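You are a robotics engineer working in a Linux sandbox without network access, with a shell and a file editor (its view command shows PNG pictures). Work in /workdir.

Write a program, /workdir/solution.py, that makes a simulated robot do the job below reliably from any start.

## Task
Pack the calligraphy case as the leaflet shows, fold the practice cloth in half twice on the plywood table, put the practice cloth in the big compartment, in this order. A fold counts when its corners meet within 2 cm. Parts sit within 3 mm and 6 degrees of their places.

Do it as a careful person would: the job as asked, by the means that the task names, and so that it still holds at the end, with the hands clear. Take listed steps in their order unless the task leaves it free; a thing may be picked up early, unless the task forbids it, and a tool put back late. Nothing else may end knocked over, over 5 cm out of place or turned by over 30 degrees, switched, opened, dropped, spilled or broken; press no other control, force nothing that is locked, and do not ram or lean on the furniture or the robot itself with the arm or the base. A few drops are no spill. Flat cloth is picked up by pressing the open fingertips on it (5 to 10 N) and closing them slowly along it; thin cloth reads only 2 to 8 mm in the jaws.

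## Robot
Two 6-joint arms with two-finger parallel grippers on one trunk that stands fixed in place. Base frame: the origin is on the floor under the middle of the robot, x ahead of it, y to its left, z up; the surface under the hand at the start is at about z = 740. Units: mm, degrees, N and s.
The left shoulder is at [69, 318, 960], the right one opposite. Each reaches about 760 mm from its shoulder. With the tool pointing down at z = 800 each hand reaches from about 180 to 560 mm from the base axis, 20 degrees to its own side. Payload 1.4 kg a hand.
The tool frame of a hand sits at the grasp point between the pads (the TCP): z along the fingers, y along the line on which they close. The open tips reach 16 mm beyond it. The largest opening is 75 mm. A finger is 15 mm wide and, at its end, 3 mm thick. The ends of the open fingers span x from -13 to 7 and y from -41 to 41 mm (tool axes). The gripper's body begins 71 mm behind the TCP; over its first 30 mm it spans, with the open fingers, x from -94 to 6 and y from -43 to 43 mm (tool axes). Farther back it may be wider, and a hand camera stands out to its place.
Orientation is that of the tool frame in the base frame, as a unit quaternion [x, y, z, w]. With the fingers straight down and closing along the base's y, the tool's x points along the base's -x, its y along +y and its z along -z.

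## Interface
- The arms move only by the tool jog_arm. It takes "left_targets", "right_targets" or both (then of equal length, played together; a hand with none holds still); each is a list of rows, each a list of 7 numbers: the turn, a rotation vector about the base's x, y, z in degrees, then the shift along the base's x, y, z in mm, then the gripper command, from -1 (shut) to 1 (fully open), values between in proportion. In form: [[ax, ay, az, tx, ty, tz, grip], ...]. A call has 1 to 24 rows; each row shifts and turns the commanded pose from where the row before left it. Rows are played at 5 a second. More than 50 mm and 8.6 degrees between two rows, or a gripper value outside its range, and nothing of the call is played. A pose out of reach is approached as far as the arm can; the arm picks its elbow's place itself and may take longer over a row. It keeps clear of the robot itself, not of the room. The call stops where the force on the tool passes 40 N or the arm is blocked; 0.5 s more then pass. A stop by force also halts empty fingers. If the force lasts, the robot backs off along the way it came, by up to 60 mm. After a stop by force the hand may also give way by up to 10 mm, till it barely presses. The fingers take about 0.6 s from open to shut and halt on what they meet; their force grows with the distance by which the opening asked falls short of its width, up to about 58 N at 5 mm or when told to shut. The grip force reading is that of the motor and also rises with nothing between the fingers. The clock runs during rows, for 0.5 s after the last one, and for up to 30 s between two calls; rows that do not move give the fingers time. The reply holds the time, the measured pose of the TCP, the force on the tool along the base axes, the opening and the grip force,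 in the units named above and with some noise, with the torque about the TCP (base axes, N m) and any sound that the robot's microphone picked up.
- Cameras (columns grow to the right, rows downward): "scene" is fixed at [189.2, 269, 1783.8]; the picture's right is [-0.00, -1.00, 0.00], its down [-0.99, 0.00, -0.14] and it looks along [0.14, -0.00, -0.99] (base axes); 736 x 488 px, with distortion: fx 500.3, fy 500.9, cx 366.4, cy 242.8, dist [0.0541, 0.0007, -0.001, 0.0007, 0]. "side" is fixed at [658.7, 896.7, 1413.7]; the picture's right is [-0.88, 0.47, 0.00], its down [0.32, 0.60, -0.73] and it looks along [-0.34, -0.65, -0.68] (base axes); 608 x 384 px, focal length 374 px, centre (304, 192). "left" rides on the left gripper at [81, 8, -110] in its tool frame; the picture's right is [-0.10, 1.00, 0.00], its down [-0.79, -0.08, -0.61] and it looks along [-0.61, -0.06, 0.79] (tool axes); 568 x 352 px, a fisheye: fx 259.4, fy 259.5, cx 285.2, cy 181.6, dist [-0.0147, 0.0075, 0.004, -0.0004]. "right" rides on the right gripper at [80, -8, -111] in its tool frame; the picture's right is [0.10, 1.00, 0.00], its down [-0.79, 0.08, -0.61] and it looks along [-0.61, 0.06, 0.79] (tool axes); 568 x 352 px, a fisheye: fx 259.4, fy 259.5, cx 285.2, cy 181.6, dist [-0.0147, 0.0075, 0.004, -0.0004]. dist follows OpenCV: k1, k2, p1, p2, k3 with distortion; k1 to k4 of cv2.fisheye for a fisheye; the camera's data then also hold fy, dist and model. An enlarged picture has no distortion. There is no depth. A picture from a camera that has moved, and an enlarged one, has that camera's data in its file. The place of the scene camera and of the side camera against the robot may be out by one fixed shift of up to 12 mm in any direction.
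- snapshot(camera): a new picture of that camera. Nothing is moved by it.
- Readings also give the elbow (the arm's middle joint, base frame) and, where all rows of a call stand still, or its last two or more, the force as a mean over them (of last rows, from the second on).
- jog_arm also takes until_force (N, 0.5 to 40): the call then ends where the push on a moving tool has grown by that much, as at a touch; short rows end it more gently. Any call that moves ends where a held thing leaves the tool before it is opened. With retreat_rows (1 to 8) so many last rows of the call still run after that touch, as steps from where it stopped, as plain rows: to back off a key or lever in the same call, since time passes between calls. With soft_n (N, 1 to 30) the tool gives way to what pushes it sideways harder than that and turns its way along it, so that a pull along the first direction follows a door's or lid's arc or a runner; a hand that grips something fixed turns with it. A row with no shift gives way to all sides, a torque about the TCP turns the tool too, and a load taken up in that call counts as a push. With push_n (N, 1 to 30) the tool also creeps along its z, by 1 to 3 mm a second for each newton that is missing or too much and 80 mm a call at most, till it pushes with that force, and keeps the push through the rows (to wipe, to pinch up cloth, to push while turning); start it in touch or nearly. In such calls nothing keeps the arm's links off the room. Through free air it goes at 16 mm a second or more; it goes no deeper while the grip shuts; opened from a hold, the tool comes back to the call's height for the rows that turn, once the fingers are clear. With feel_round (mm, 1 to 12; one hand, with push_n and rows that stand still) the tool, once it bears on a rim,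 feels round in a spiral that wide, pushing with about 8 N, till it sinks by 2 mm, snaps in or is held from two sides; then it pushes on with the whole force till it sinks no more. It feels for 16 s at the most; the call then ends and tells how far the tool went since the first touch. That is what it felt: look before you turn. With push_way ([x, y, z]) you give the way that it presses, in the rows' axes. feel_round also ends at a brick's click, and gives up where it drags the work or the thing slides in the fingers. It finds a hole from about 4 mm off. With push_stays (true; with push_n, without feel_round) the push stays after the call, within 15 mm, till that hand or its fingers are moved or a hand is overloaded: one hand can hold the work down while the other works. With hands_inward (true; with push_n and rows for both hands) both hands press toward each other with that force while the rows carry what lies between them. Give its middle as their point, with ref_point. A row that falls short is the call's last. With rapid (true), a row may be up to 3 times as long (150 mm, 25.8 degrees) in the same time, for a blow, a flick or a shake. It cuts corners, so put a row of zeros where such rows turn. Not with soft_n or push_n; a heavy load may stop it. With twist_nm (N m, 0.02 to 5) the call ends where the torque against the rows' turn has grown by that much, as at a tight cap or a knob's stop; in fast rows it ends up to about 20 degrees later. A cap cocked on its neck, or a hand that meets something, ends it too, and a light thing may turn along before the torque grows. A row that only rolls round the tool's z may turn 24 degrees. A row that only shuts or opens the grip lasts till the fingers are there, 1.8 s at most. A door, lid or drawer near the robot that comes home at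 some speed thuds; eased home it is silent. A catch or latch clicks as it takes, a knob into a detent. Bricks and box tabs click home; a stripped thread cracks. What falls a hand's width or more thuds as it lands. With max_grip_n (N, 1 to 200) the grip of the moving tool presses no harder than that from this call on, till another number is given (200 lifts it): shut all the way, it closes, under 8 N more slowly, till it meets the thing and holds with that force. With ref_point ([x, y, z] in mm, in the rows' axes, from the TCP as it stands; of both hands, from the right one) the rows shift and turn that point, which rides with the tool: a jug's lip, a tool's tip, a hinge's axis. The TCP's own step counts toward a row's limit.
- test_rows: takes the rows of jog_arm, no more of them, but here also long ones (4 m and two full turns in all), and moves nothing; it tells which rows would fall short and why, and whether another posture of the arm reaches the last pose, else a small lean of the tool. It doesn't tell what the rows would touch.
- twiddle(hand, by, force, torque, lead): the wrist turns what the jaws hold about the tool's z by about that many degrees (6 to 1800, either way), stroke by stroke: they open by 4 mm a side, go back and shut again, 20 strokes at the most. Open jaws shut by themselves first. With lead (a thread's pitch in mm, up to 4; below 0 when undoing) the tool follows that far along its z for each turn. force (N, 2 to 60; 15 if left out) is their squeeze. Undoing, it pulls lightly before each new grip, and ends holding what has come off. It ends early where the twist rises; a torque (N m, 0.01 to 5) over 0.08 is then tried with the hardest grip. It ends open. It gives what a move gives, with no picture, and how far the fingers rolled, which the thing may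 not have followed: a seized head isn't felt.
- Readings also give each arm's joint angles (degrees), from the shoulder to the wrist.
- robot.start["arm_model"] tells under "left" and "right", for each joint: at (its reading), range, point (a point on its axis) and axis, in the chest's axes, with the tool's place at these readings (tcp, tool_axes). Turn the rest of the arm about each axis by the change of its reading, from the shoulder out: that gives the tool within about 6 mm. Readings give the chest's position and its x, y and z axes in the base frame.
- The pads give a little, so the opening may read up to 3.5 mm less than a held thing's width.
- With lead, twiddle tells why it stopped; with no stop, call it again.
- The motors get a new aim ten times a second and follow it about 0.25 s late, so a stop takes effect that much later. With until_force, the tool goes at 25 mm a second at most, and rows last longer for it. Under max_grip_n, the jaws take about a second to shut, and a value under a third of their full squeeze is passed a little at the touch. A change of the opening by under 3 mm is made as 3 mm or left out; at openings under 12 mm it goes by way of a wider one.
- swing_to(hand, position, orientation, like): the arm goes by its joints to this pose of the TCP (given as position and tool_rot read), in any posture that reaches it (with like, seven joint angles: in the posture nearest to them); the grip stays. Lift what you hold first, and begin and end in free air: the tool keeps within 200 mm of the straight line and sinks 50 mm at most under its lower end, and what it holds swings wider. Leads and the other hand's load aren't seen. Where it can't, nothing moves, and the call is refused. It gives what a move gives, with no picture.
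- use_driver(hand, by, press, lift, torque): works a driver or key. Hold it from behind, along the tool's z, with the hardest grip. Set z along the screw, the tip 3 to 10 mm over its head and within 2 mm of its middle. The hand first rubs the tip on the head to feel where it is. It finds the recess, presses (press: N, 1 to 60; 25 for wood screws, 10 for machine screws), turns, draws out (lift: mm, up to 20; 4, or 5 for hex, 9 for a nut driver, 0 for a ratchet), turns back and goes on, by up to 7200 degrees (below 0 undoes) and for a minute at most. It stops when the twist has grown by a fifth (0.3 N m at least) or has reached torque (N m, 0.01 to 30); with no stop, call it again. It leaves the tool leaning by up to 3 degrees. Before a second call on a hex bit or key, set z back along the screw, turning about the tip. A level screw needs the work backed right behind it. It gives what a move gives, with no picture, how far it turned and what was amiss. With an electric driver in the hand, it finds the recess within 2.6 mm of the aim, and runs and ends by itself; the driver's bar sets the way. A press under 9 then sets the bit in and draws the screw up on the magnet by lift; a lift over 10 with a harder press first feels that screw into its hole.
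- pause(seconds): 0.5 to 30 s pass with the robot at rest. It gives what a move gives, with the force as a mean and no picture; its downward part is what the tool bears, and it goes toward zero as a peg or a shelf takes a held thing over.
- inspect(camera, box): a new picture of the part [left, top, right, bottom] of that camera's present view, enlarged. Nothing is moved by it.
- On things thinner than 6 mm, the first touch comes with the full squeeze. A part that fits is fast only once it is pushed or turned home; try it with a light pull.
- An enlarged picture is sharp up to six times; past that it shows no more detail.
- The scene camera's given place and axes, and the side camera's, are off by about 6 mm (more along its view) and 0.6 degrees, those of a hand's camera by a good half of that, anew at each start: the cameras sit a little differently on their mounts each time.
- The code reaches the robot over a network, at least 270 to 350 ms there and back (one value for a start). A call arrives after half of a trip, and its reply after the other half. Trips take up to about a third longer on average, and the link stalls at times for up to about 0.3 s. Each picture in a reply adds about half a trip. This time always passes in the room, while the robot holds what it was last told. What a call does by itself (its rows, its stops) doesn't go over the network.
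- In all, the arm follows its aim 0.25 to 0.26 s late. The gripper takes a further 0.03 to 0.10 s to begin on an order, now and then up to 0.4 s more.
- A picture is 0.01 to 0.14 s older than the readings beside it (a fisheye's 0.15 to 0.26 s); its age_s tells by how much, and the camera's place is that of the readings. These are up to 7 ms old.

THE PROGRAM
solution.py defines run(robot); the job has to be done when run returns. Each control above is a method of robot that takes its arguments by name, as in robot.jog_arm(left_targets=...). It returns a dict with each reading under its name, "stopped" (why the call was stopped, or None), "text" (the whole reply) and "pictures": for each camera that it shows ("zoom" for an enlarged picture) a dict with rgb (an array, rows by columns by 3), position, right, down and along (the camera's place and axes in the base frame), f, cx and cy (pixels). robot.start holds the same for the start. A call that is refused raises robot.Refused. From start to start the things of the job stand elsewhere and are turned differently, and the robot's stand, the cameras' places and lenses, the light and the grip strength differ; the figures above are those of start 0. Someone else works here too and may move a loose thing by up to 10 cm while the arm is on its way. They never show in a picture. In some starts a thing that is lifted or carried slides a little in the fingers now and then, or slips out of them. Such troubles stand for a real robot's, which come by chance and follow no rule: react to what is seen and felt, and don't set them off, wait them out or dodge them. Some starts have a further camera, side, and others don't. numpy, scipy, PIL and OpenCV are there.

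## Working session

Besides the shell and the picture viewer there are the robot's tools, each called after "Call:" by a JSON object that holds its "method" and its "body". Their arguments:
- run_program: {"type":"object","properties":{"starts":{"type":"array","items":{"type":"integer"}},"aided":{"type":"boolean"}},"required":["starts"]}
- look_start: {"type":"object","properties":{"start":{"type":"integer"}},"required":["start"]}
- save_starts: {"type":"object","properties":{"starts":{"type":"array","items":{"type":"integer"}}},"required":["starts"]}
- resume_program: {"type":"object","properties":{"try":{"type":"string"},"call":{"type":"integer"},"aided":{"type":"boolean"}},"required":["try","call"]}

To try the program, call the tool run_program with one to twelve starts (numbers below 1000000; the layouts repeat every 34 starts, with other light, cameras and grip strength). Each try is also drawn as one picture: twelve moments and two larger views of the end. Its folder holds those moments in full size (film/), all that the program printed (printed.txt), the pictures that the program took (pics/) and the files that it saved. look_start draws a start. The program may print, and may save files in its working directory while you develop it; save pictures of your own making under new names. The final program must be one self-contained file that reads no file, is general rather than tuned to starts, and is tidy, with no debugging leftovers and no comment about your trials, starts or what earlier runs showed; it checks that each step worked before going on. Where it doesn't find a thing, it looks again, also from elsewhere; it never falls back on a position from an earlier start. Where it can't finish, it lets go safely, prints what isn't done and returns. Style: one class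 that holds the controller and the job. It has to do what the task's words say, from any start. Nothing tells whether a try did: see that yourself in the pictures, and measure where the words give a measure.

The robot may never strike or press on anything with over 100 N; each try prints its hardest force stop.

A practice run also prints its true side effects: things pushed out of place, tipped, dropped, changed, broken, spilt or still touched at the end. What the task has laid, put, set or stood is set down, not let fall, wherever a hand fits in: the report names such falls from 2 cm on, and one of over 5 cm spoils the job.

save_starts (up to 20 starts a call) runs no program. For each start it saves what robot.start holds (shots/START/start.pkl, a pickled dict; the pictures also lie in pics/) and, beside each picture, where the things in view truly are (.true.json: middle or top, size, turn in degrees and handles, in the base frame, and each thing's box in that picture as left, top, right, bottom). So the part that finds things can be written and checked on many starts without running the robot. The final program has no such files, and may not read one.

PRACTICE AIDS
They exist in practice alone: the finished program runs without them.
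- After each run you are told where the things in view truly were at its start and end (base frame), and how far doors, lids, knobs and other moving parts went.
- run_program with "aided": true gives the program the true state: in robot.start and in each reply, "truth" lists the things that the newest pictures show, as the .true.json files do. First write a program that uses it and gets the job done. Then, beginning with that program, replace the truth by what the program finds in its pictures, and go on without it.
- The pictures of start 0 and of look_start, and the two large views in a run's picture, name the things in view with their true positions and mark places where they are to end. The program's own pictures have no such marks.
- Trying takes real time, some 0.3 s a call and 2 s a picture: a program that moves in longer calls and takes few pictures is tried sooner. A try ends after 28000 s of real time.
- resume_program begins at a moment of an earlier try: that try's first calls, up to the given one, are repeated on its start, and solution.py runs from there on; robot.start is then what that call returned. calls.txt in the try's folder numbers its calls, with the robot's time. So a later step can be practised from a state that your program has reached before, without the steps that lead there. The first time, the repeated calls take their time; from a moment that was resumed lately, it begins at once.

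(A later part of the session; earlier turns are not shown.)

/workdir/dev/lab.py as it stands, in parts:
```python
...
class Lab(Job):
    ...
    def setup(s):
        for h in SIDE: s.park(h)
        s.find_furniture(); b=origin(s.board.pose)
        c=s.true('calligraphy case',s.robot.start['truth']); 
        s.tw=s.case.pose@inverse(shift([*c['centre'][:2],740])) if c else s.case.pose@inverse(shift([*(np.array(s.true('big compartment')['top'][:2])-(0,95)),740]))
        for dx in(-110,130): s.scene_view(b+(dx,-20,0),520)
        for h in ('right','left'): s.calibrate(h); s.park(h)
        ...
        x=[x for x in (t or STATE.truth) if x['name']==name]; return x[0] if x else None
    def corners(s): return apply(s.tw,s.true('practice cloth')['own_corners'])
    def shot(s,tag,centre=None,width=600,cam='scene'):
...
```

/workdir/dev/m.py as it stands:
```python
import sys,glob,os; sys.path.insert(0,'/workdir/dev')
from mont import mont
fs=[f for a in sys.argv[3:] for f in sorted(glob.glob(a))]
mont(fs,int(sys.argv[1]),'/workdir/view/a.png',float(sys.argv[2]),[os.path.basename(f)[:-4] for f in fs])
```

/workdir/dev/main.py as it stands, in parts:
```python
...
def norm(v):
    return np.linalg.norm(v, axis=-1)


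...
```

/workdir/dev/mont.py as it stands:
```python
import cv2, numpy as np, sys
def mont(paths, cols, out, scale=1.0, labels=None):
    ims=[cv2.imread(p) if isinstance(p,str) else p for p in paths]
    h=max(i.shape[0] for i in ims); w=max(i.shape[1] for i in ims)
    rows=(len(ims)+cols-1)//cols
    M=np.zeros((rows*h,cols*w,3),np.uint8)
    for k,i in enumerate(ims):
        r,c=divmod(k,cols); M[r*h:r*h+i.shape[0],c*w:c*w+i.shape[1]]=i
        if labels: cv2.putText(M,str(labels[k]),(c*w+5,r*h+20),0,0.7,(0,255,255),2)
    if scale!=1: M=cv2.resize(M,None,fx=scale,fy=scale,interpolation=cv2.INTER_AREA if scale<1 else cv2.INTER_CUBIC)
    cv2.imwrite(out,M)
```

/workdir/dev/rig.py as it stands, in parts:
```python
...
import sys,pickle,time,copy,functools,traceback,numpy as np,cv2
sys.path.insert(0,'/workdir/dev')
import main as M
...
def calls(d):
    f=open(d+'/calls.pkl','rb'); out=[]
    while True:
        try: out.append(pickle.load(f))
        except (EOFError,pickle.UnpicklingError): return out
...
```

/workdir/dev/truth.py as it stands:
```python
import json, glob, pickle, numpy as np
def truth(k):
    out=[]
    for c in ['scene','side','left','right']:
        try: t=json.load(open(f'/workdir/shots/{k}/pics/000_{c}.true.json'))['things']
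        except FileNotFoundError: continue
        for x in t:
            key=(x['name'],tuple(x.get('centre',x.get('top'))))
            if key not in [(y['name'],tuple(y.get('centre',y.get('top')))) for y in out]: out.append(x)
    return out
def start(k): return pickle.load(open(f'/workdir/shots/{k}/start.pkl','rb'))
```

```bash
cd /workdir && for s in 0 34 68 102; do echo == $s; grep -vE "localise|mount|case" runs/011_start$s/log.txt | cut -c1-190 | grep -vE "move .* to \[.* 77[0-9]\. *\]"; done; python dev/m.py 5 0.5 'runs/011_start0/x*.png' 'runs/011_start68/x0[1-4]*.png' 'runs/011_start102/x0[1-4]*.png' 'runs/011_start34/x0[1-2]*.png'
```

```text
== 0
[ 37    48] flat [[240, 364, 741], [237, 90, 741], [580, 82, 741], [583, 355, 741]] 1.0 743.0
[ 37    48] pinch pose right [248.96 103.   741.  ] (90, 0)
[ 37    48] pinch pose left [252.3 347.  741. ] (90, 0)
[ 41    58] move right  to [249. 103. 759.] err [ 1.2 -1.   3.6] [-0.  -0.1 -0.2] lead [ 0.2  1.4  0.5 -1.1  0.1  0.1] gap 29.4
[ 41    58] move left  to [252.3 347.  759. ] err [-2.4 -3.9  0.2] [-1.   0.1 -0.1] lead [-0.   1.   0.2 -0.9  0.9  0.1] gap 30.2
[ 42    61] STOP jog_arm time_s: 61.2 | left_position: [254.5, 336.7, 757.4] | left_tool_rot: [0.727, -0.684, 0.013, 0.047] | left_contact_force: [-0.1, -0.5, 1.4] | left_mean force: [-1.48,
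[ 42    61] pinched right 16.7 [ 1.87 -0.95  6.15] [-0.03 -0.45 -0.23]
[ 42    61] pinched left 18.8 [-1.01 -6.13  0.68] [-1.9  -0.35 -0.02]
[ 43    61] shut [[242, 361, 741], [245, 90, 741], [568, 78, 741], [572, 351, 741]] 1.0 752.0
[ 44    61] shut [[242, 361, 741], [244, 91, 741], [569, 78, 741], [572, 351, 741]] 1.0 752.0
[ 48    69] move right  to [271.5 101.5 946.4] err [0.  1.7 0.5] [ 0.4 -0.2  0.1] lead [-0.1 -1.1 -1.1  1.2 -0.7 -0.1] gap 1.7
[ 48    69] move left  to [272.3 347.  946. ] err [-0.2 -0.8  2.1] [-0.  -0.5  0.2] lead [ 0.  -0.7 -1.   0.6  0.2 -0.2] gap 0.0
[ 49    69] up [[167, 226, 736], [274, 89, 926], [511, 49, 757], [495, 307, 741]] 0.76 932.0
[ 50    69] up [[168, 225, 736], [274, 89, 926], [511, 49, 757], [495, 307, 741]] 0.76 932.0
[ 51    76] move right  to [499.7  59.  764.4] err [1.4 4.2 9.8] [ 0.6 -0.8  0.3] lead [-0.6 -0.4  1.1 -0.9 -0.6  0.6] gap 1.7
[ 51    76] move left  to [487.2 289.7 764. ] err [ 2.4 -0.1  1.5] [-0.1 -0.4  0.1] lead [-0.4  0.9 -0.5 -0.7  0.1  0.6] gap 0.0
[ 52    76] down [[281, 122, 741], [504, 48, 755], [520, 49, 755], [494, 308, 741]] 0.54 786.0
[ 53    76] down [[281, 122, 741], [504, 48, 755], [520, 49, 755], [494, 308, 741]] 0.54 786.0
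[ 54    76] down [[281, 122, 741], [504, 48, 755], [520, 49, 755], [494, 308, 741]] 0.54 786.0
== 34
[ 39    48] flat [[240, 364, 741], [237, 90, 741], [580, 82, 741], [583, 355, 741]] 1.0 743.0
[ 39    48] pinch pose right [266.42 110.56 741.  ] (90, 0)
[ 39    48] pinch pose left [269.22 354.56 741.  ] (90, 0)
[ 43    58] move right  to [266.4 110.6 759. ] err [-1.1  1.1  2.5] [ 0.5 -0.3  0.1] lead [-0.2  1.7 -0.1 -0.1  0.1  0.1] gap 30.2
[ 43    58] move left  to [269.2 354.6 759. ] err [-6.7 -3.1 -0.5] [-0.8  1.  -0.2] lead [-0.2  1.   0.1 -1.5  0.3  0.4] gap 29.9
[ 44    63] pinched right 8.1 [0.28 2.24 2.5 ] [ 0.63 -0.63  0.14]
[ 44    63] pinched left 0.0 [-1.98 -4.86  1.25] [-1.39 -0.13 -0.37]
[ 45    63] shut [[242, 361, 741], [245, 96, 741], [572, 78, 741], [579, 352, 741]] 1.0 755.0
[ 46    63] shut [[242, 361, 741], [245, 96, 741], [572, 78, 741], [579, 352, 741]] 1.0 755.0
[ 47    66] REFUSED swing_to it found no way there; nothing moved
== 68
[ 38    48] flat [[240, 364, 741], [237, 90, 741], [580, 82, 741], [583, 355, 741]] 1.0 743.0
[ 38    48] pinch pose right [250.77 112.69 741.  ] (-45, -5)
[ 38    48] pinch pose left [254.48 356.68 741.  ] (45, -5)
[ 41    55] move right  to [251.8 111.7 777.4] err [-0.9 -0.4  0.5] [ 0.  -0.4 -0.2] lead [ 0.1  1.4  0.  -0.3  0.3 -0.3] gap 36.0
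[ 41    55] move left  to [255.5 357.7 777.4] err [-5.2 -2.2  0.1] [-0.5  0.8 -0.5] lead [ 0.   1.   0.2 -1.3  0.2  0.5] gap 36.0
[ 42    57] move right  to [251.8 111.7 759.4] err [-0.9 -0.4  1. ] [ 0.  -0.3  0.2] lead [-0.2  1.3  0.2 -0.5  0.3 -0. ] gap 36.0
[ 42    57] move left  to [255.5 357.7 759.4] err [ -5.6 -10.4   8.7] [-2.9  1.4  0.4] lead [ 0.2  1.9  0.9 -4.3  2.4 -0.4] gap 35.8
[ 43    63] pinched right 2.2 [ 3.79 13.08  1.48] [ 3.46 -0.87  0.02]
[ 43    63] pinched left 0.0 [-3.57 -7.31  1.03] [-2.1   0.87  0.31]
[ 44    63] shut [[247, 354, 741], [258, 119, 740], [573, 81, 741], [577, 354, 741]] 1.0 753.0
[ 45    63] shut [[247, 354, 741], [258, 119, 740], [573, 81, 741], [577, 354, 741]] 1.0 753.0
[ 49    71] move right  to [275.5 111.7 946.4] err [ 0.4 -0.1 -0.2] [ 0.1 -0.1  0.3] lead [-0.3 -1.3 -1.   0.9 -0.   0.3] gap 2.2
[ 49    71] move left  to [275.5 357.7 946.4] err [-0.1 -0.5  2.3] [ 0.2 -0.3 -0.2] lead [ 0.2 -0.8 -0.8  0.5 -0.1  0. ] gap 0.0
[ 50    71] up [[177, 194, 733], [275, 101, 918], [529, 48, 754], [477, 309, 741]] 0.72 939.0
[ 51    71] up [[177, 194, 733], [275, 101, 918], [529, 48, 754], [477, 309, 741]] 0.72 939.0
[ 52    78] move right  to [517.4  66.4 763.8] err [-1.6 10.  11.6] [ 2.2 -0.   0.8] lead [-0.7  1.5  1.4 -0.8 -1.2  0.8] gap 2.2
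[ 52    78] move left  to [469.3 302.  764.4] err [-1.1 -0.3  2.1] [-0.1 -0.1  0.3] lead [-0.4  1.5 -1.6  0.9  0.1  0.4] gap 0.0
[ 53    78] down [[317, 85, 741], [519, 69, 745], [563, 56, 742], [446, 301, 741]] 0.48 790.0
[ 54    78] down [[317, 85, 741], [519, 69, 744], [563, 56, 742], [446, 301, 741]] 0.48 790.0
[ 55    78] down [[317, 85, 741], [519, 69, 744], [563, 56, 742], [446, 301, 741]] 0.48 790.0
[ 57    84] move right  to [525.   78.3 853.5] err [ -9.8  -8.  -12.6] [-1.8  2.7 -0.3] lead [ 0.5  1.7 -9.   2.5 -0.6 -0.6] gap 29.8
[ 57    84] move left  to [469.6 301.3 846.8] err [-1.7  0.5 -2.7] [-0.1  0.6 -0.1] lead [ 0.3 -1.7 -0.8  0.5  0.1 -0.5] gap 30.0
[ 60    89] done [[316, 82, 741], [520, 74, 761], [562, 55, 741], [446, 302, 741]] 0.48 789.0
[ 61    89] done [[316, 82, 741], [520, 74, 761], [562, 55, 741], [446, 302, 741]] 0.48 789.0
[ 61    89] end
== 102
[ 38    48] flat [[240, 364, 741], [237, 90, 741], [580, 82, 741], [583, 355, 741]] 1.0 743.0
[ 38    48] pinch pose right [244.67 107.48 741.  ] (0, -15)
[ 38    48] pinch pose left [248.63 357.47 741.  ] (0, -10)
[ 41    56] move right  to [248.8 107.5 777.9] err [1.6 0.7 1.3] [ 0.1 -0.4 -0. ] lead [ 0.   1.   0.9 -0.8  0.3 -0.7] gap 29.7
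[ 41    56] move left  to [251.4 357.5 777.7] err [-5.  -1.5  0.5] [-0.6  0.9 -0.1] lead [-0.1  0.9  0.3 -1.4  0.4  0.3] gap 30.1
[ 42    58] move right  to [248.8 107.5 759.9] err [1.9 0.8 2.6] [ 0.3 -0.5 -0.1] lead [ 0.1  1.4  0.5 -0.5  0.2  0. ] gap 29.7
[ 42    58] move left  to [251.4 357.5 759.7] err [-4.3 -5.   2.2] [-1.   1.   0.4] lead [ 0.3  1.1  0.6 -2.   0.9 -0.5] gap 30.1
[ 43    66] STOP jog_arm time_s: 65.9 | left_position: [248.7, 344.5, 762.2] | left_tool_rot: [-0.033, 0.99, -0.016, -0.136] | left_contact_force: [0.5, -0.1, 1.9] | left_mean force: [0.32, 
[ 43    66] pinched right 13.8 [-1.2   5.92  4.73] [ 1.86  1.69 -0.7 ]
[ 43    66] pinched left 13.1 [-6.51 -2.54  1.64] [-0.21  1.73  0.14]
[ 44    66] shut [[239, 365, 741], [235, 105, 741], [576, 82, 741], [581, 356, 741]] 1.0 748.0
[ 45    66] shut [[239, 365, 741], [235, 104, 741], [576, 82, 741], [581, 356, 741]] 1.0 747.0
[ 49    74] move right  to [271.3 104.6 946.4] err [ 0.2 -0.5 -3.9] [-0.4  0.2  0.2] lead [-0.3 -1.7  0.6 -0.6  0.8  0.4] gap 0.0
[ 49    74] move left  to [271.4 357.5 946.7] err [-0.2 -0.6  1.3] [-0.  -0.3 -0.1] lead [ 0.4 -0.9 -1.   0.7  0.1 -0.7] gap 0.0
[ 50    74] up [[238, 367, 741], [235, 101, 741], [574, 82, 741], [581, 356, 741]] 1.0 743.0
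[ 51    74] up [[238, 367, 741], [235, 101, 741], [574, 82, 741], [581, 356, 741]] 1.0 743.0
[ 53    83] move right  to [556.5  90.9 763.2] err [-0.7 -1.7  0.5] [-0.4  0.2 -0.2] lead [-0.3  1.2  0.5 -1.2  0.2  0.7] gap 0.0
[ 53    83] move left  to [566.6 347.7 764.8] err [-2.7  0.1  0.1] [0.3 0.7 0.3] lead [-0.3  0.9  0.7 -1.4  0.4  0.4] gap 0.0
[ 54    83] down [[238, 367, 741], [235, 99, 741], [575, 82, 741], [581, 356, 741]] 1.0 742.0
[ 55    83] down [[238, 367, 741], [235, 99, 741], [575, 82, 741], [581, 356, 741]] 1.0 742.0
[ 56    83] down [[238, 367, 741], [235, 99, 741], [575, 82, 741], [581, 356, 741]] 1.0 742.0
```

View /workdir/view/a.png

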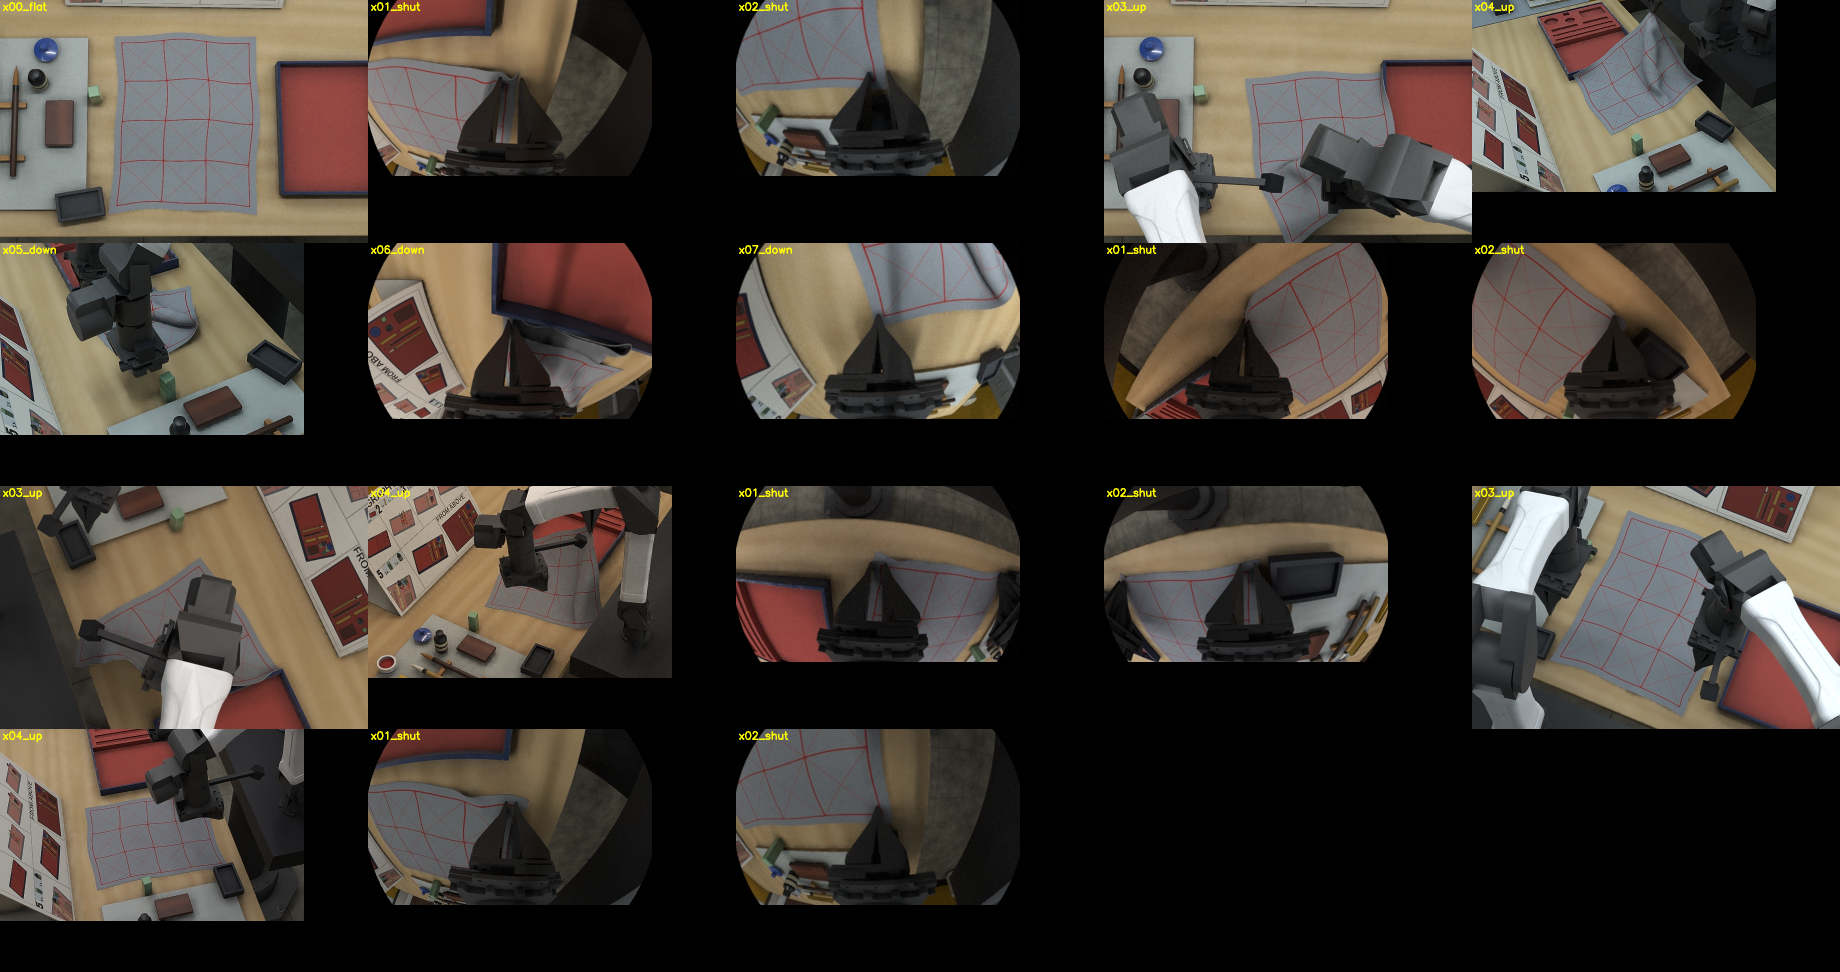

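```bash
cd /workdir && python - <<'EOF'
import sys; sys.path.insert(0,'/workdir/dev')
from rig import *
from truth import *
for s in (0,102):
  for n,kw,r in calls(f'runs/011_start{s}'):
    if n=='jog_arm' and (r['stopped'] or 'reach' in r['text']): print(repr(r['stopped']),[l for l in r['text'].split('\n') if not l.startswith(('left_','right_','chest'))])
for k in range(34):
    t=truth(k); T={x['name']:x for x in t}; C=np.array(T['practice cloth']['own_corners'])
    P=np.array([x['centre'] for x in t if any(w in x['name'] for w in('weight','ink','seal','pot'))])
    print(k,T['calligraphy case']['centre'][:2],int(norm(P-C[0]).min()),int((P[:,1]-C[0,1]).min()),end=' | ')
EOF
```

```text
'stopped in row 9 (right hand): the held thing left the tool; the commanded pose is now the measured one' ['time_s: 61.2', "left joints allow a turn about the tool's z of: [200.0, -40.0]", "right joints allow a turn about the tool's z of: [140.0, -20.0]", 'stopped in row 9 (right hand): the held thing left the tool; the commanded pose is now the measured one']
'stopped in row 10 (left hand): the held thing left the tool; the commanded pose is now the measured one' ['time_s: 65.9', "left joints allow a turn about the tool's z of: [110.0, -130.0]", "right joints allow a turn about the tool's z of: [60.0, -180.0]", 'stopped in row 10 (left hand): the held thing left the tool; the commanded pose is now the measured one']
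0 [398.0, -140.0] 55 24 | 1 [398.0, -290.0] 40 23 | 2 [398.0, -190.0] 88 47 | 3 [398.0, -190.0] 63 61 | 4 [398.0, -190.0] 59 33 | 5 [448.0, -140.0] 69 23 | 6 [348.0, -190.0] 78 31 | 7 [348.0, -90.0] 93 27 | 8 [398.0, -190.0] 56 46 | 9 [348.0, -290.0] 74 26 | 10 [448.0, -190.0] 64 22 | 11 [348.0, -240.0] 32 25 | 12 [448.0, -190.0] 72 20 | 13 [398.0, -140.0] 58 19 | 14 [398.0, -190.0] 30 23 | 15 [398.0, -140.0] 69 22 | 16 [498.0, -190.0] 86 -16 | 17 [348.0, -240.0] 111 33 | 18 [348.0, -290.0] 70 26 | 19 [348.0, -190.0] 112 49 | 20 [398.0, -190.0] 59 28 | 21 [398.0, -240.0] 73 30 | 22 [348.0, -140.0] 61 20 | 23 [348.0, -240.0] 50 21 | 24 [448.0, -190.0] 67 42 | 25 [348.0, -240.0] 95 26 | 26 [398.0, -190.0] 47 20 | 27 [398.0, -190.0] 79 68 | 28 [348.0, -240.0] 68 24 | 29 [398.0, -90.0] 39 23 | 30 [398.0, -140.0] 83 27 | 31 [448.0, -140.0] 125 44 | 32 [448.0, -240.0] 74 -19 | 33 [398.0, -190.0] 53 27 | 
```

```bash
cd /workdir && ls && ls src dev runs && wc -l src/*.py && cat src/10_geometry.py
```

```text
dev
pics
runs
shots
solution.py
src
start0
view
dev:
V.pkl
V2.pkl
__pycache__
ba.py
build.py
cam.py
exp.py
fitcase.py
kin.py
lab.py
m.py
main.py
mont.py
o.txt
rig.py
t1.py
t10.py
t2.py
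t3.py
t4.py
t5.py
t6.py
t7.py
t8.py
t9.py
truth.py
vis.py

runs:
003_start1
004_start15
004_start31
005_start15
005_start31
006_start0
006_start27
007_start18
008_start0
008_start18
009_start0
010_start13
010_start16
010_start9
011_start0
011_start102
011_start34
011_start68

src:
10_geometry.py
20_vision.py
30_things.py
40_control.py
  191 src/10_geometry.py
  263 src/20_vision.py
   48 src/30_things.py
  305 src/40_control.py
  807 total
"""Pack the calligraphy case, fold the practice cloth twice and lay it in the big compartment.

The scene camera defines the world, with the table top at z = TABLE. Each arm is calibrated
against that world from what its own camera sees, and stays so through a Kalman filter. Things are
measured by fitting the edges of their solid models to the pictures. The left hand brings each part
to the big compartment, where the right hand takes it over and seats it. Both hands fold the cloth.

Units are mm, degrees and N. Poses are 4 x 4 matrices; most helpers also take stacks of them.
"""
from types import SimpleNamespace as Record

import cv2
import numpy as np
from scipy.optimize import linprog
from scipy.spatial import ConvexHull
from scipy.spatial.transform import Rotation

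cv2.setNumThreads(1)

X, Y, Z = 0, 1, 2
TABLE = 740.0
UP = np.array([0.0, 0.0, 1.0])


# ---------------------------------------------------------------------------------------- geometry

def norm(v):
    return np.linalg.norm(v, axis=-1)


def unit(v):
    return v / np.maximum(norm(v), 1e-9)[..., None]


def turn(axis, angle):
    a = np.radians(np.asarray(angle, float))
    T = np.broadcast_to(np.eye(4), a.shape + (4, 4)).copy()
    i, j = (axis + 1) % 3, (axis + 2) % 3
    T[..., i, i] = T[..., j, j] = np.cos(a)
    T[..., j, i], T[..., i, j] = np.sin(a), -np.sin(a)
    return T


def shift(p):
    p = np.asarray(p, float)
    T = np.broadcast_to(np.eye(4), p.shape[:-1] + (4, 4)).copy()
    T[..., :3, 3] = p
    return T


def lift(height):
    return shift(np.multiply.outer(height, UP))


def origin(T):
    return T[..., :3, 3]


def inverse(T):
    out = np.broadcast_to(np.eye(4), T.shape).copy()
    out[..., :3, :3] = np.swapaxes(T[..., :3, :3], -1, -2)
    out[..., :3, 3] = -np.einsum('...ji,...j->...i', T[..., :3, :3], origin(T))
    return out


def apply(T, points):
    """One point or an array of points, carried by one pose or by each of a stack."""
    points = np.asarray(points, float)
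    offset = origin(T) if points.ndim == 1 else origin(T)[..., None, :]
    return points @ np.swapaxes(T[..., :3, :3], -1, -2) + offset


def twist(v):
    """The pose of a rotation vector followed by a shift."""
    T = shift(v[3:])
    T[:3, :3] = Rotation.from_rotvec(v[:3], degrees=True).as_matrix()
    return T


def untwist(T):
    turned = Rotation.from_matrix(T[..., :3, :3]).as_rotvec(degrees=True)
    return np.concatenate([turned, origin(T)], -1)


def heading(v):
    return np.degrees(np.arctan2(v[..., 1], v[..., 0]))


def angle_between(a, b):
    return np.degrees(np.arccos(np.clip((unit(a) * unit(b)).sum(-1), -1, 1)))


def grid(*axes):
    """All combinations of the given values, one array for each argument."""
    return [a.ravel() for a in np.meshgrid(*axes, indexing='ij')]


# -------------------------------------------------------------------------------------- kinematics

SIDE = {'left': 1, 'right': -1}
DOWN = turn(Y, 180)
JOINT_AXES = (Z, Y, Y, Y, X, Z)
LINKS = ((20, 0, 0), (0, 0, 264), (245, 0, 60), (0, 0, -74), (0, 0, 0))
WRIST = np.array([-44.0, 0.0, -166.3])
JOINT_LOW = np.array([-135.0, -84, -64, -173, -82, -113])
JOINT_HIGH = np.array([135.0, 113, 81, -7, 82, 113])
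PARKED = np.array([75.0, 10, 0, -12, 0, 0])

# How far a command must lead a joint to move it against its friction, and the mean of both leads.
FRICTION = np.array([0.35, 1.1, 0.78, 0.72, 0.72, 0.7])
DROOP = np.array([0.0, -0.17, -0.12, 0.0, 0.0, 0.0])

# An arm's errors, six numbers each: joint offsets, their local part, bending under the hand's
# weight, backlash, the place of the shoulder and the place of the tool.
OFFSET, LOCAL, BEND, LASH, BASE, TOOL = (slice(k, k + 6) for k in range(0, 36, 6))
ERROR_MEAN = np.r_[np.zeros(12), 0, 0, 0, 0.65, 0.65, 0, -0.18, -0.1, -0.03, -0.2, -0.2, -0.45,
                   np.zeros(12)]
ERROR_SPREAD = np.r_[1, 1.5, 1.5, 2.5, 2, 2, 0.08, 0.1, 0.1, 0.2, 0.2, 0.25,
                     0, 0.05, 0.05, 0.25, 0.3, 0, 0.04, 0.05, 0.05, 0.1, 0.1, 0.2,
                     0.7, 0.9, 0.3, 9, 6, 5, 0.4, 0.4, 0.4, 2, 2, 4]


def shoulder(hand):
    return np.array([60.0, 300.0 * SIDE[hand], 960.0])


def chain(hand, q):
    """The frames of the six joints and of the tool."""
    frames = [shift(shoulder(hand)) @ turn(Z, q[..., 0])]
    for j, link in enumerate(LINKS, 1):
        frames.append(frames[-1] @ shift(link) @ turn(JOINT_AXES[j], q[..., j]))
    return frames + [frames[-1] @ DOWN @ shift(-WRIST)]


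def forward(hand, q):
    return chain(hand, q)[-1]


def backward(hand, T):
    """The joint angles of a tool pose, with the elbow up; NaN out of reach."""
    wrist = apply(T, WRIST) - shoulder(hand)
    azimuth = heading(wrist)
    M = turn(Z, -azimuth) @ T @ DOWN
    sway = np.arcsin(np.clip(-M[..., 1, 2], -1, 1))
    pitch = np.arctan2(M[..., 0, 2], M[..., 2, 2])
    roll = np.arctan2(M[..., 1, 0], M[..., 1, 1])
    out = norm(wrist[..., :2]) - 20 + 74 * np.sin(pitch)
    up = wrist[..., 2] + 74 * np.cos(pitch)
    upper, fore, span = 264.0, np.hypot(245, 60), np.hypot(out, up)
    with np.errstate(invalid='ignore'):
        rise = np.arccos((upper ** 2 + span ** 2 - fore ** 2) / (2 * upper * span))
        bend = np.arccos((upper ** 2 + fore ** 2 - span ** 2) / (2 * upper * fore))
    q1 = np.pi / 2 - np.arctan2(up, out) - rise
    q2 = np.pi / 2 + np.arctan2(60, 245) - bend
    return np.degrees(np.stack([np.radians(azimuth), q1, q2, pitch - q1 - q2, sway, roll], -1))


def jacobian(hand, q):
    """The shift of the tool for a degree of each joint."""
    frames = chain(hand, q)
    return np.radians([np.cross(F[:3, axis], origin(frames[-1]) - origin(F))
                       for F, axis in zip(frames, JOINT_AXES)]).T


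def joint_errors(hand, q, errors):
    """What the links' true angles differ from the readings by, backlash aside."""
    frames = chain(hand, q)
    weight = apply(frames[5], (0, 0, -75))
    levers = [np.cross(F[..., :3, axis], origin(F) - weight)[..., 2]
              for F, axis in zip(frames, JOINT_AXES)]
    return errors[OFFSET] + errors[LOCAL] + errors[BEND] * np.stack(levers, -1) / 100


def stand(hand, errors):
    return shift(shoulder(hand)) @ twist(errors[BASE]) @ shift(-shoulder(hand))


def true_pose(hand, links, errors):
    """Where the tool truly is at these true angles of the links."""
    return stand(hand, errors) @ forward(hand, links) @ twist(errors[TOOL])


def true_links(hand, T, errors):
    return backward(hand, inverse(stand(hand, errors)) @ T @ inverse(twist(errors[TOOL])))


def hand_pose(position, yaw=0, tilt=0):
    """The tool turned by yaw from closing along y, its fingers tilted away from its camera."""
    return shift(position) @ turn(Z, yaw) @ turn(Y, -np.asarray(tilt, float)) @ DOWN
```

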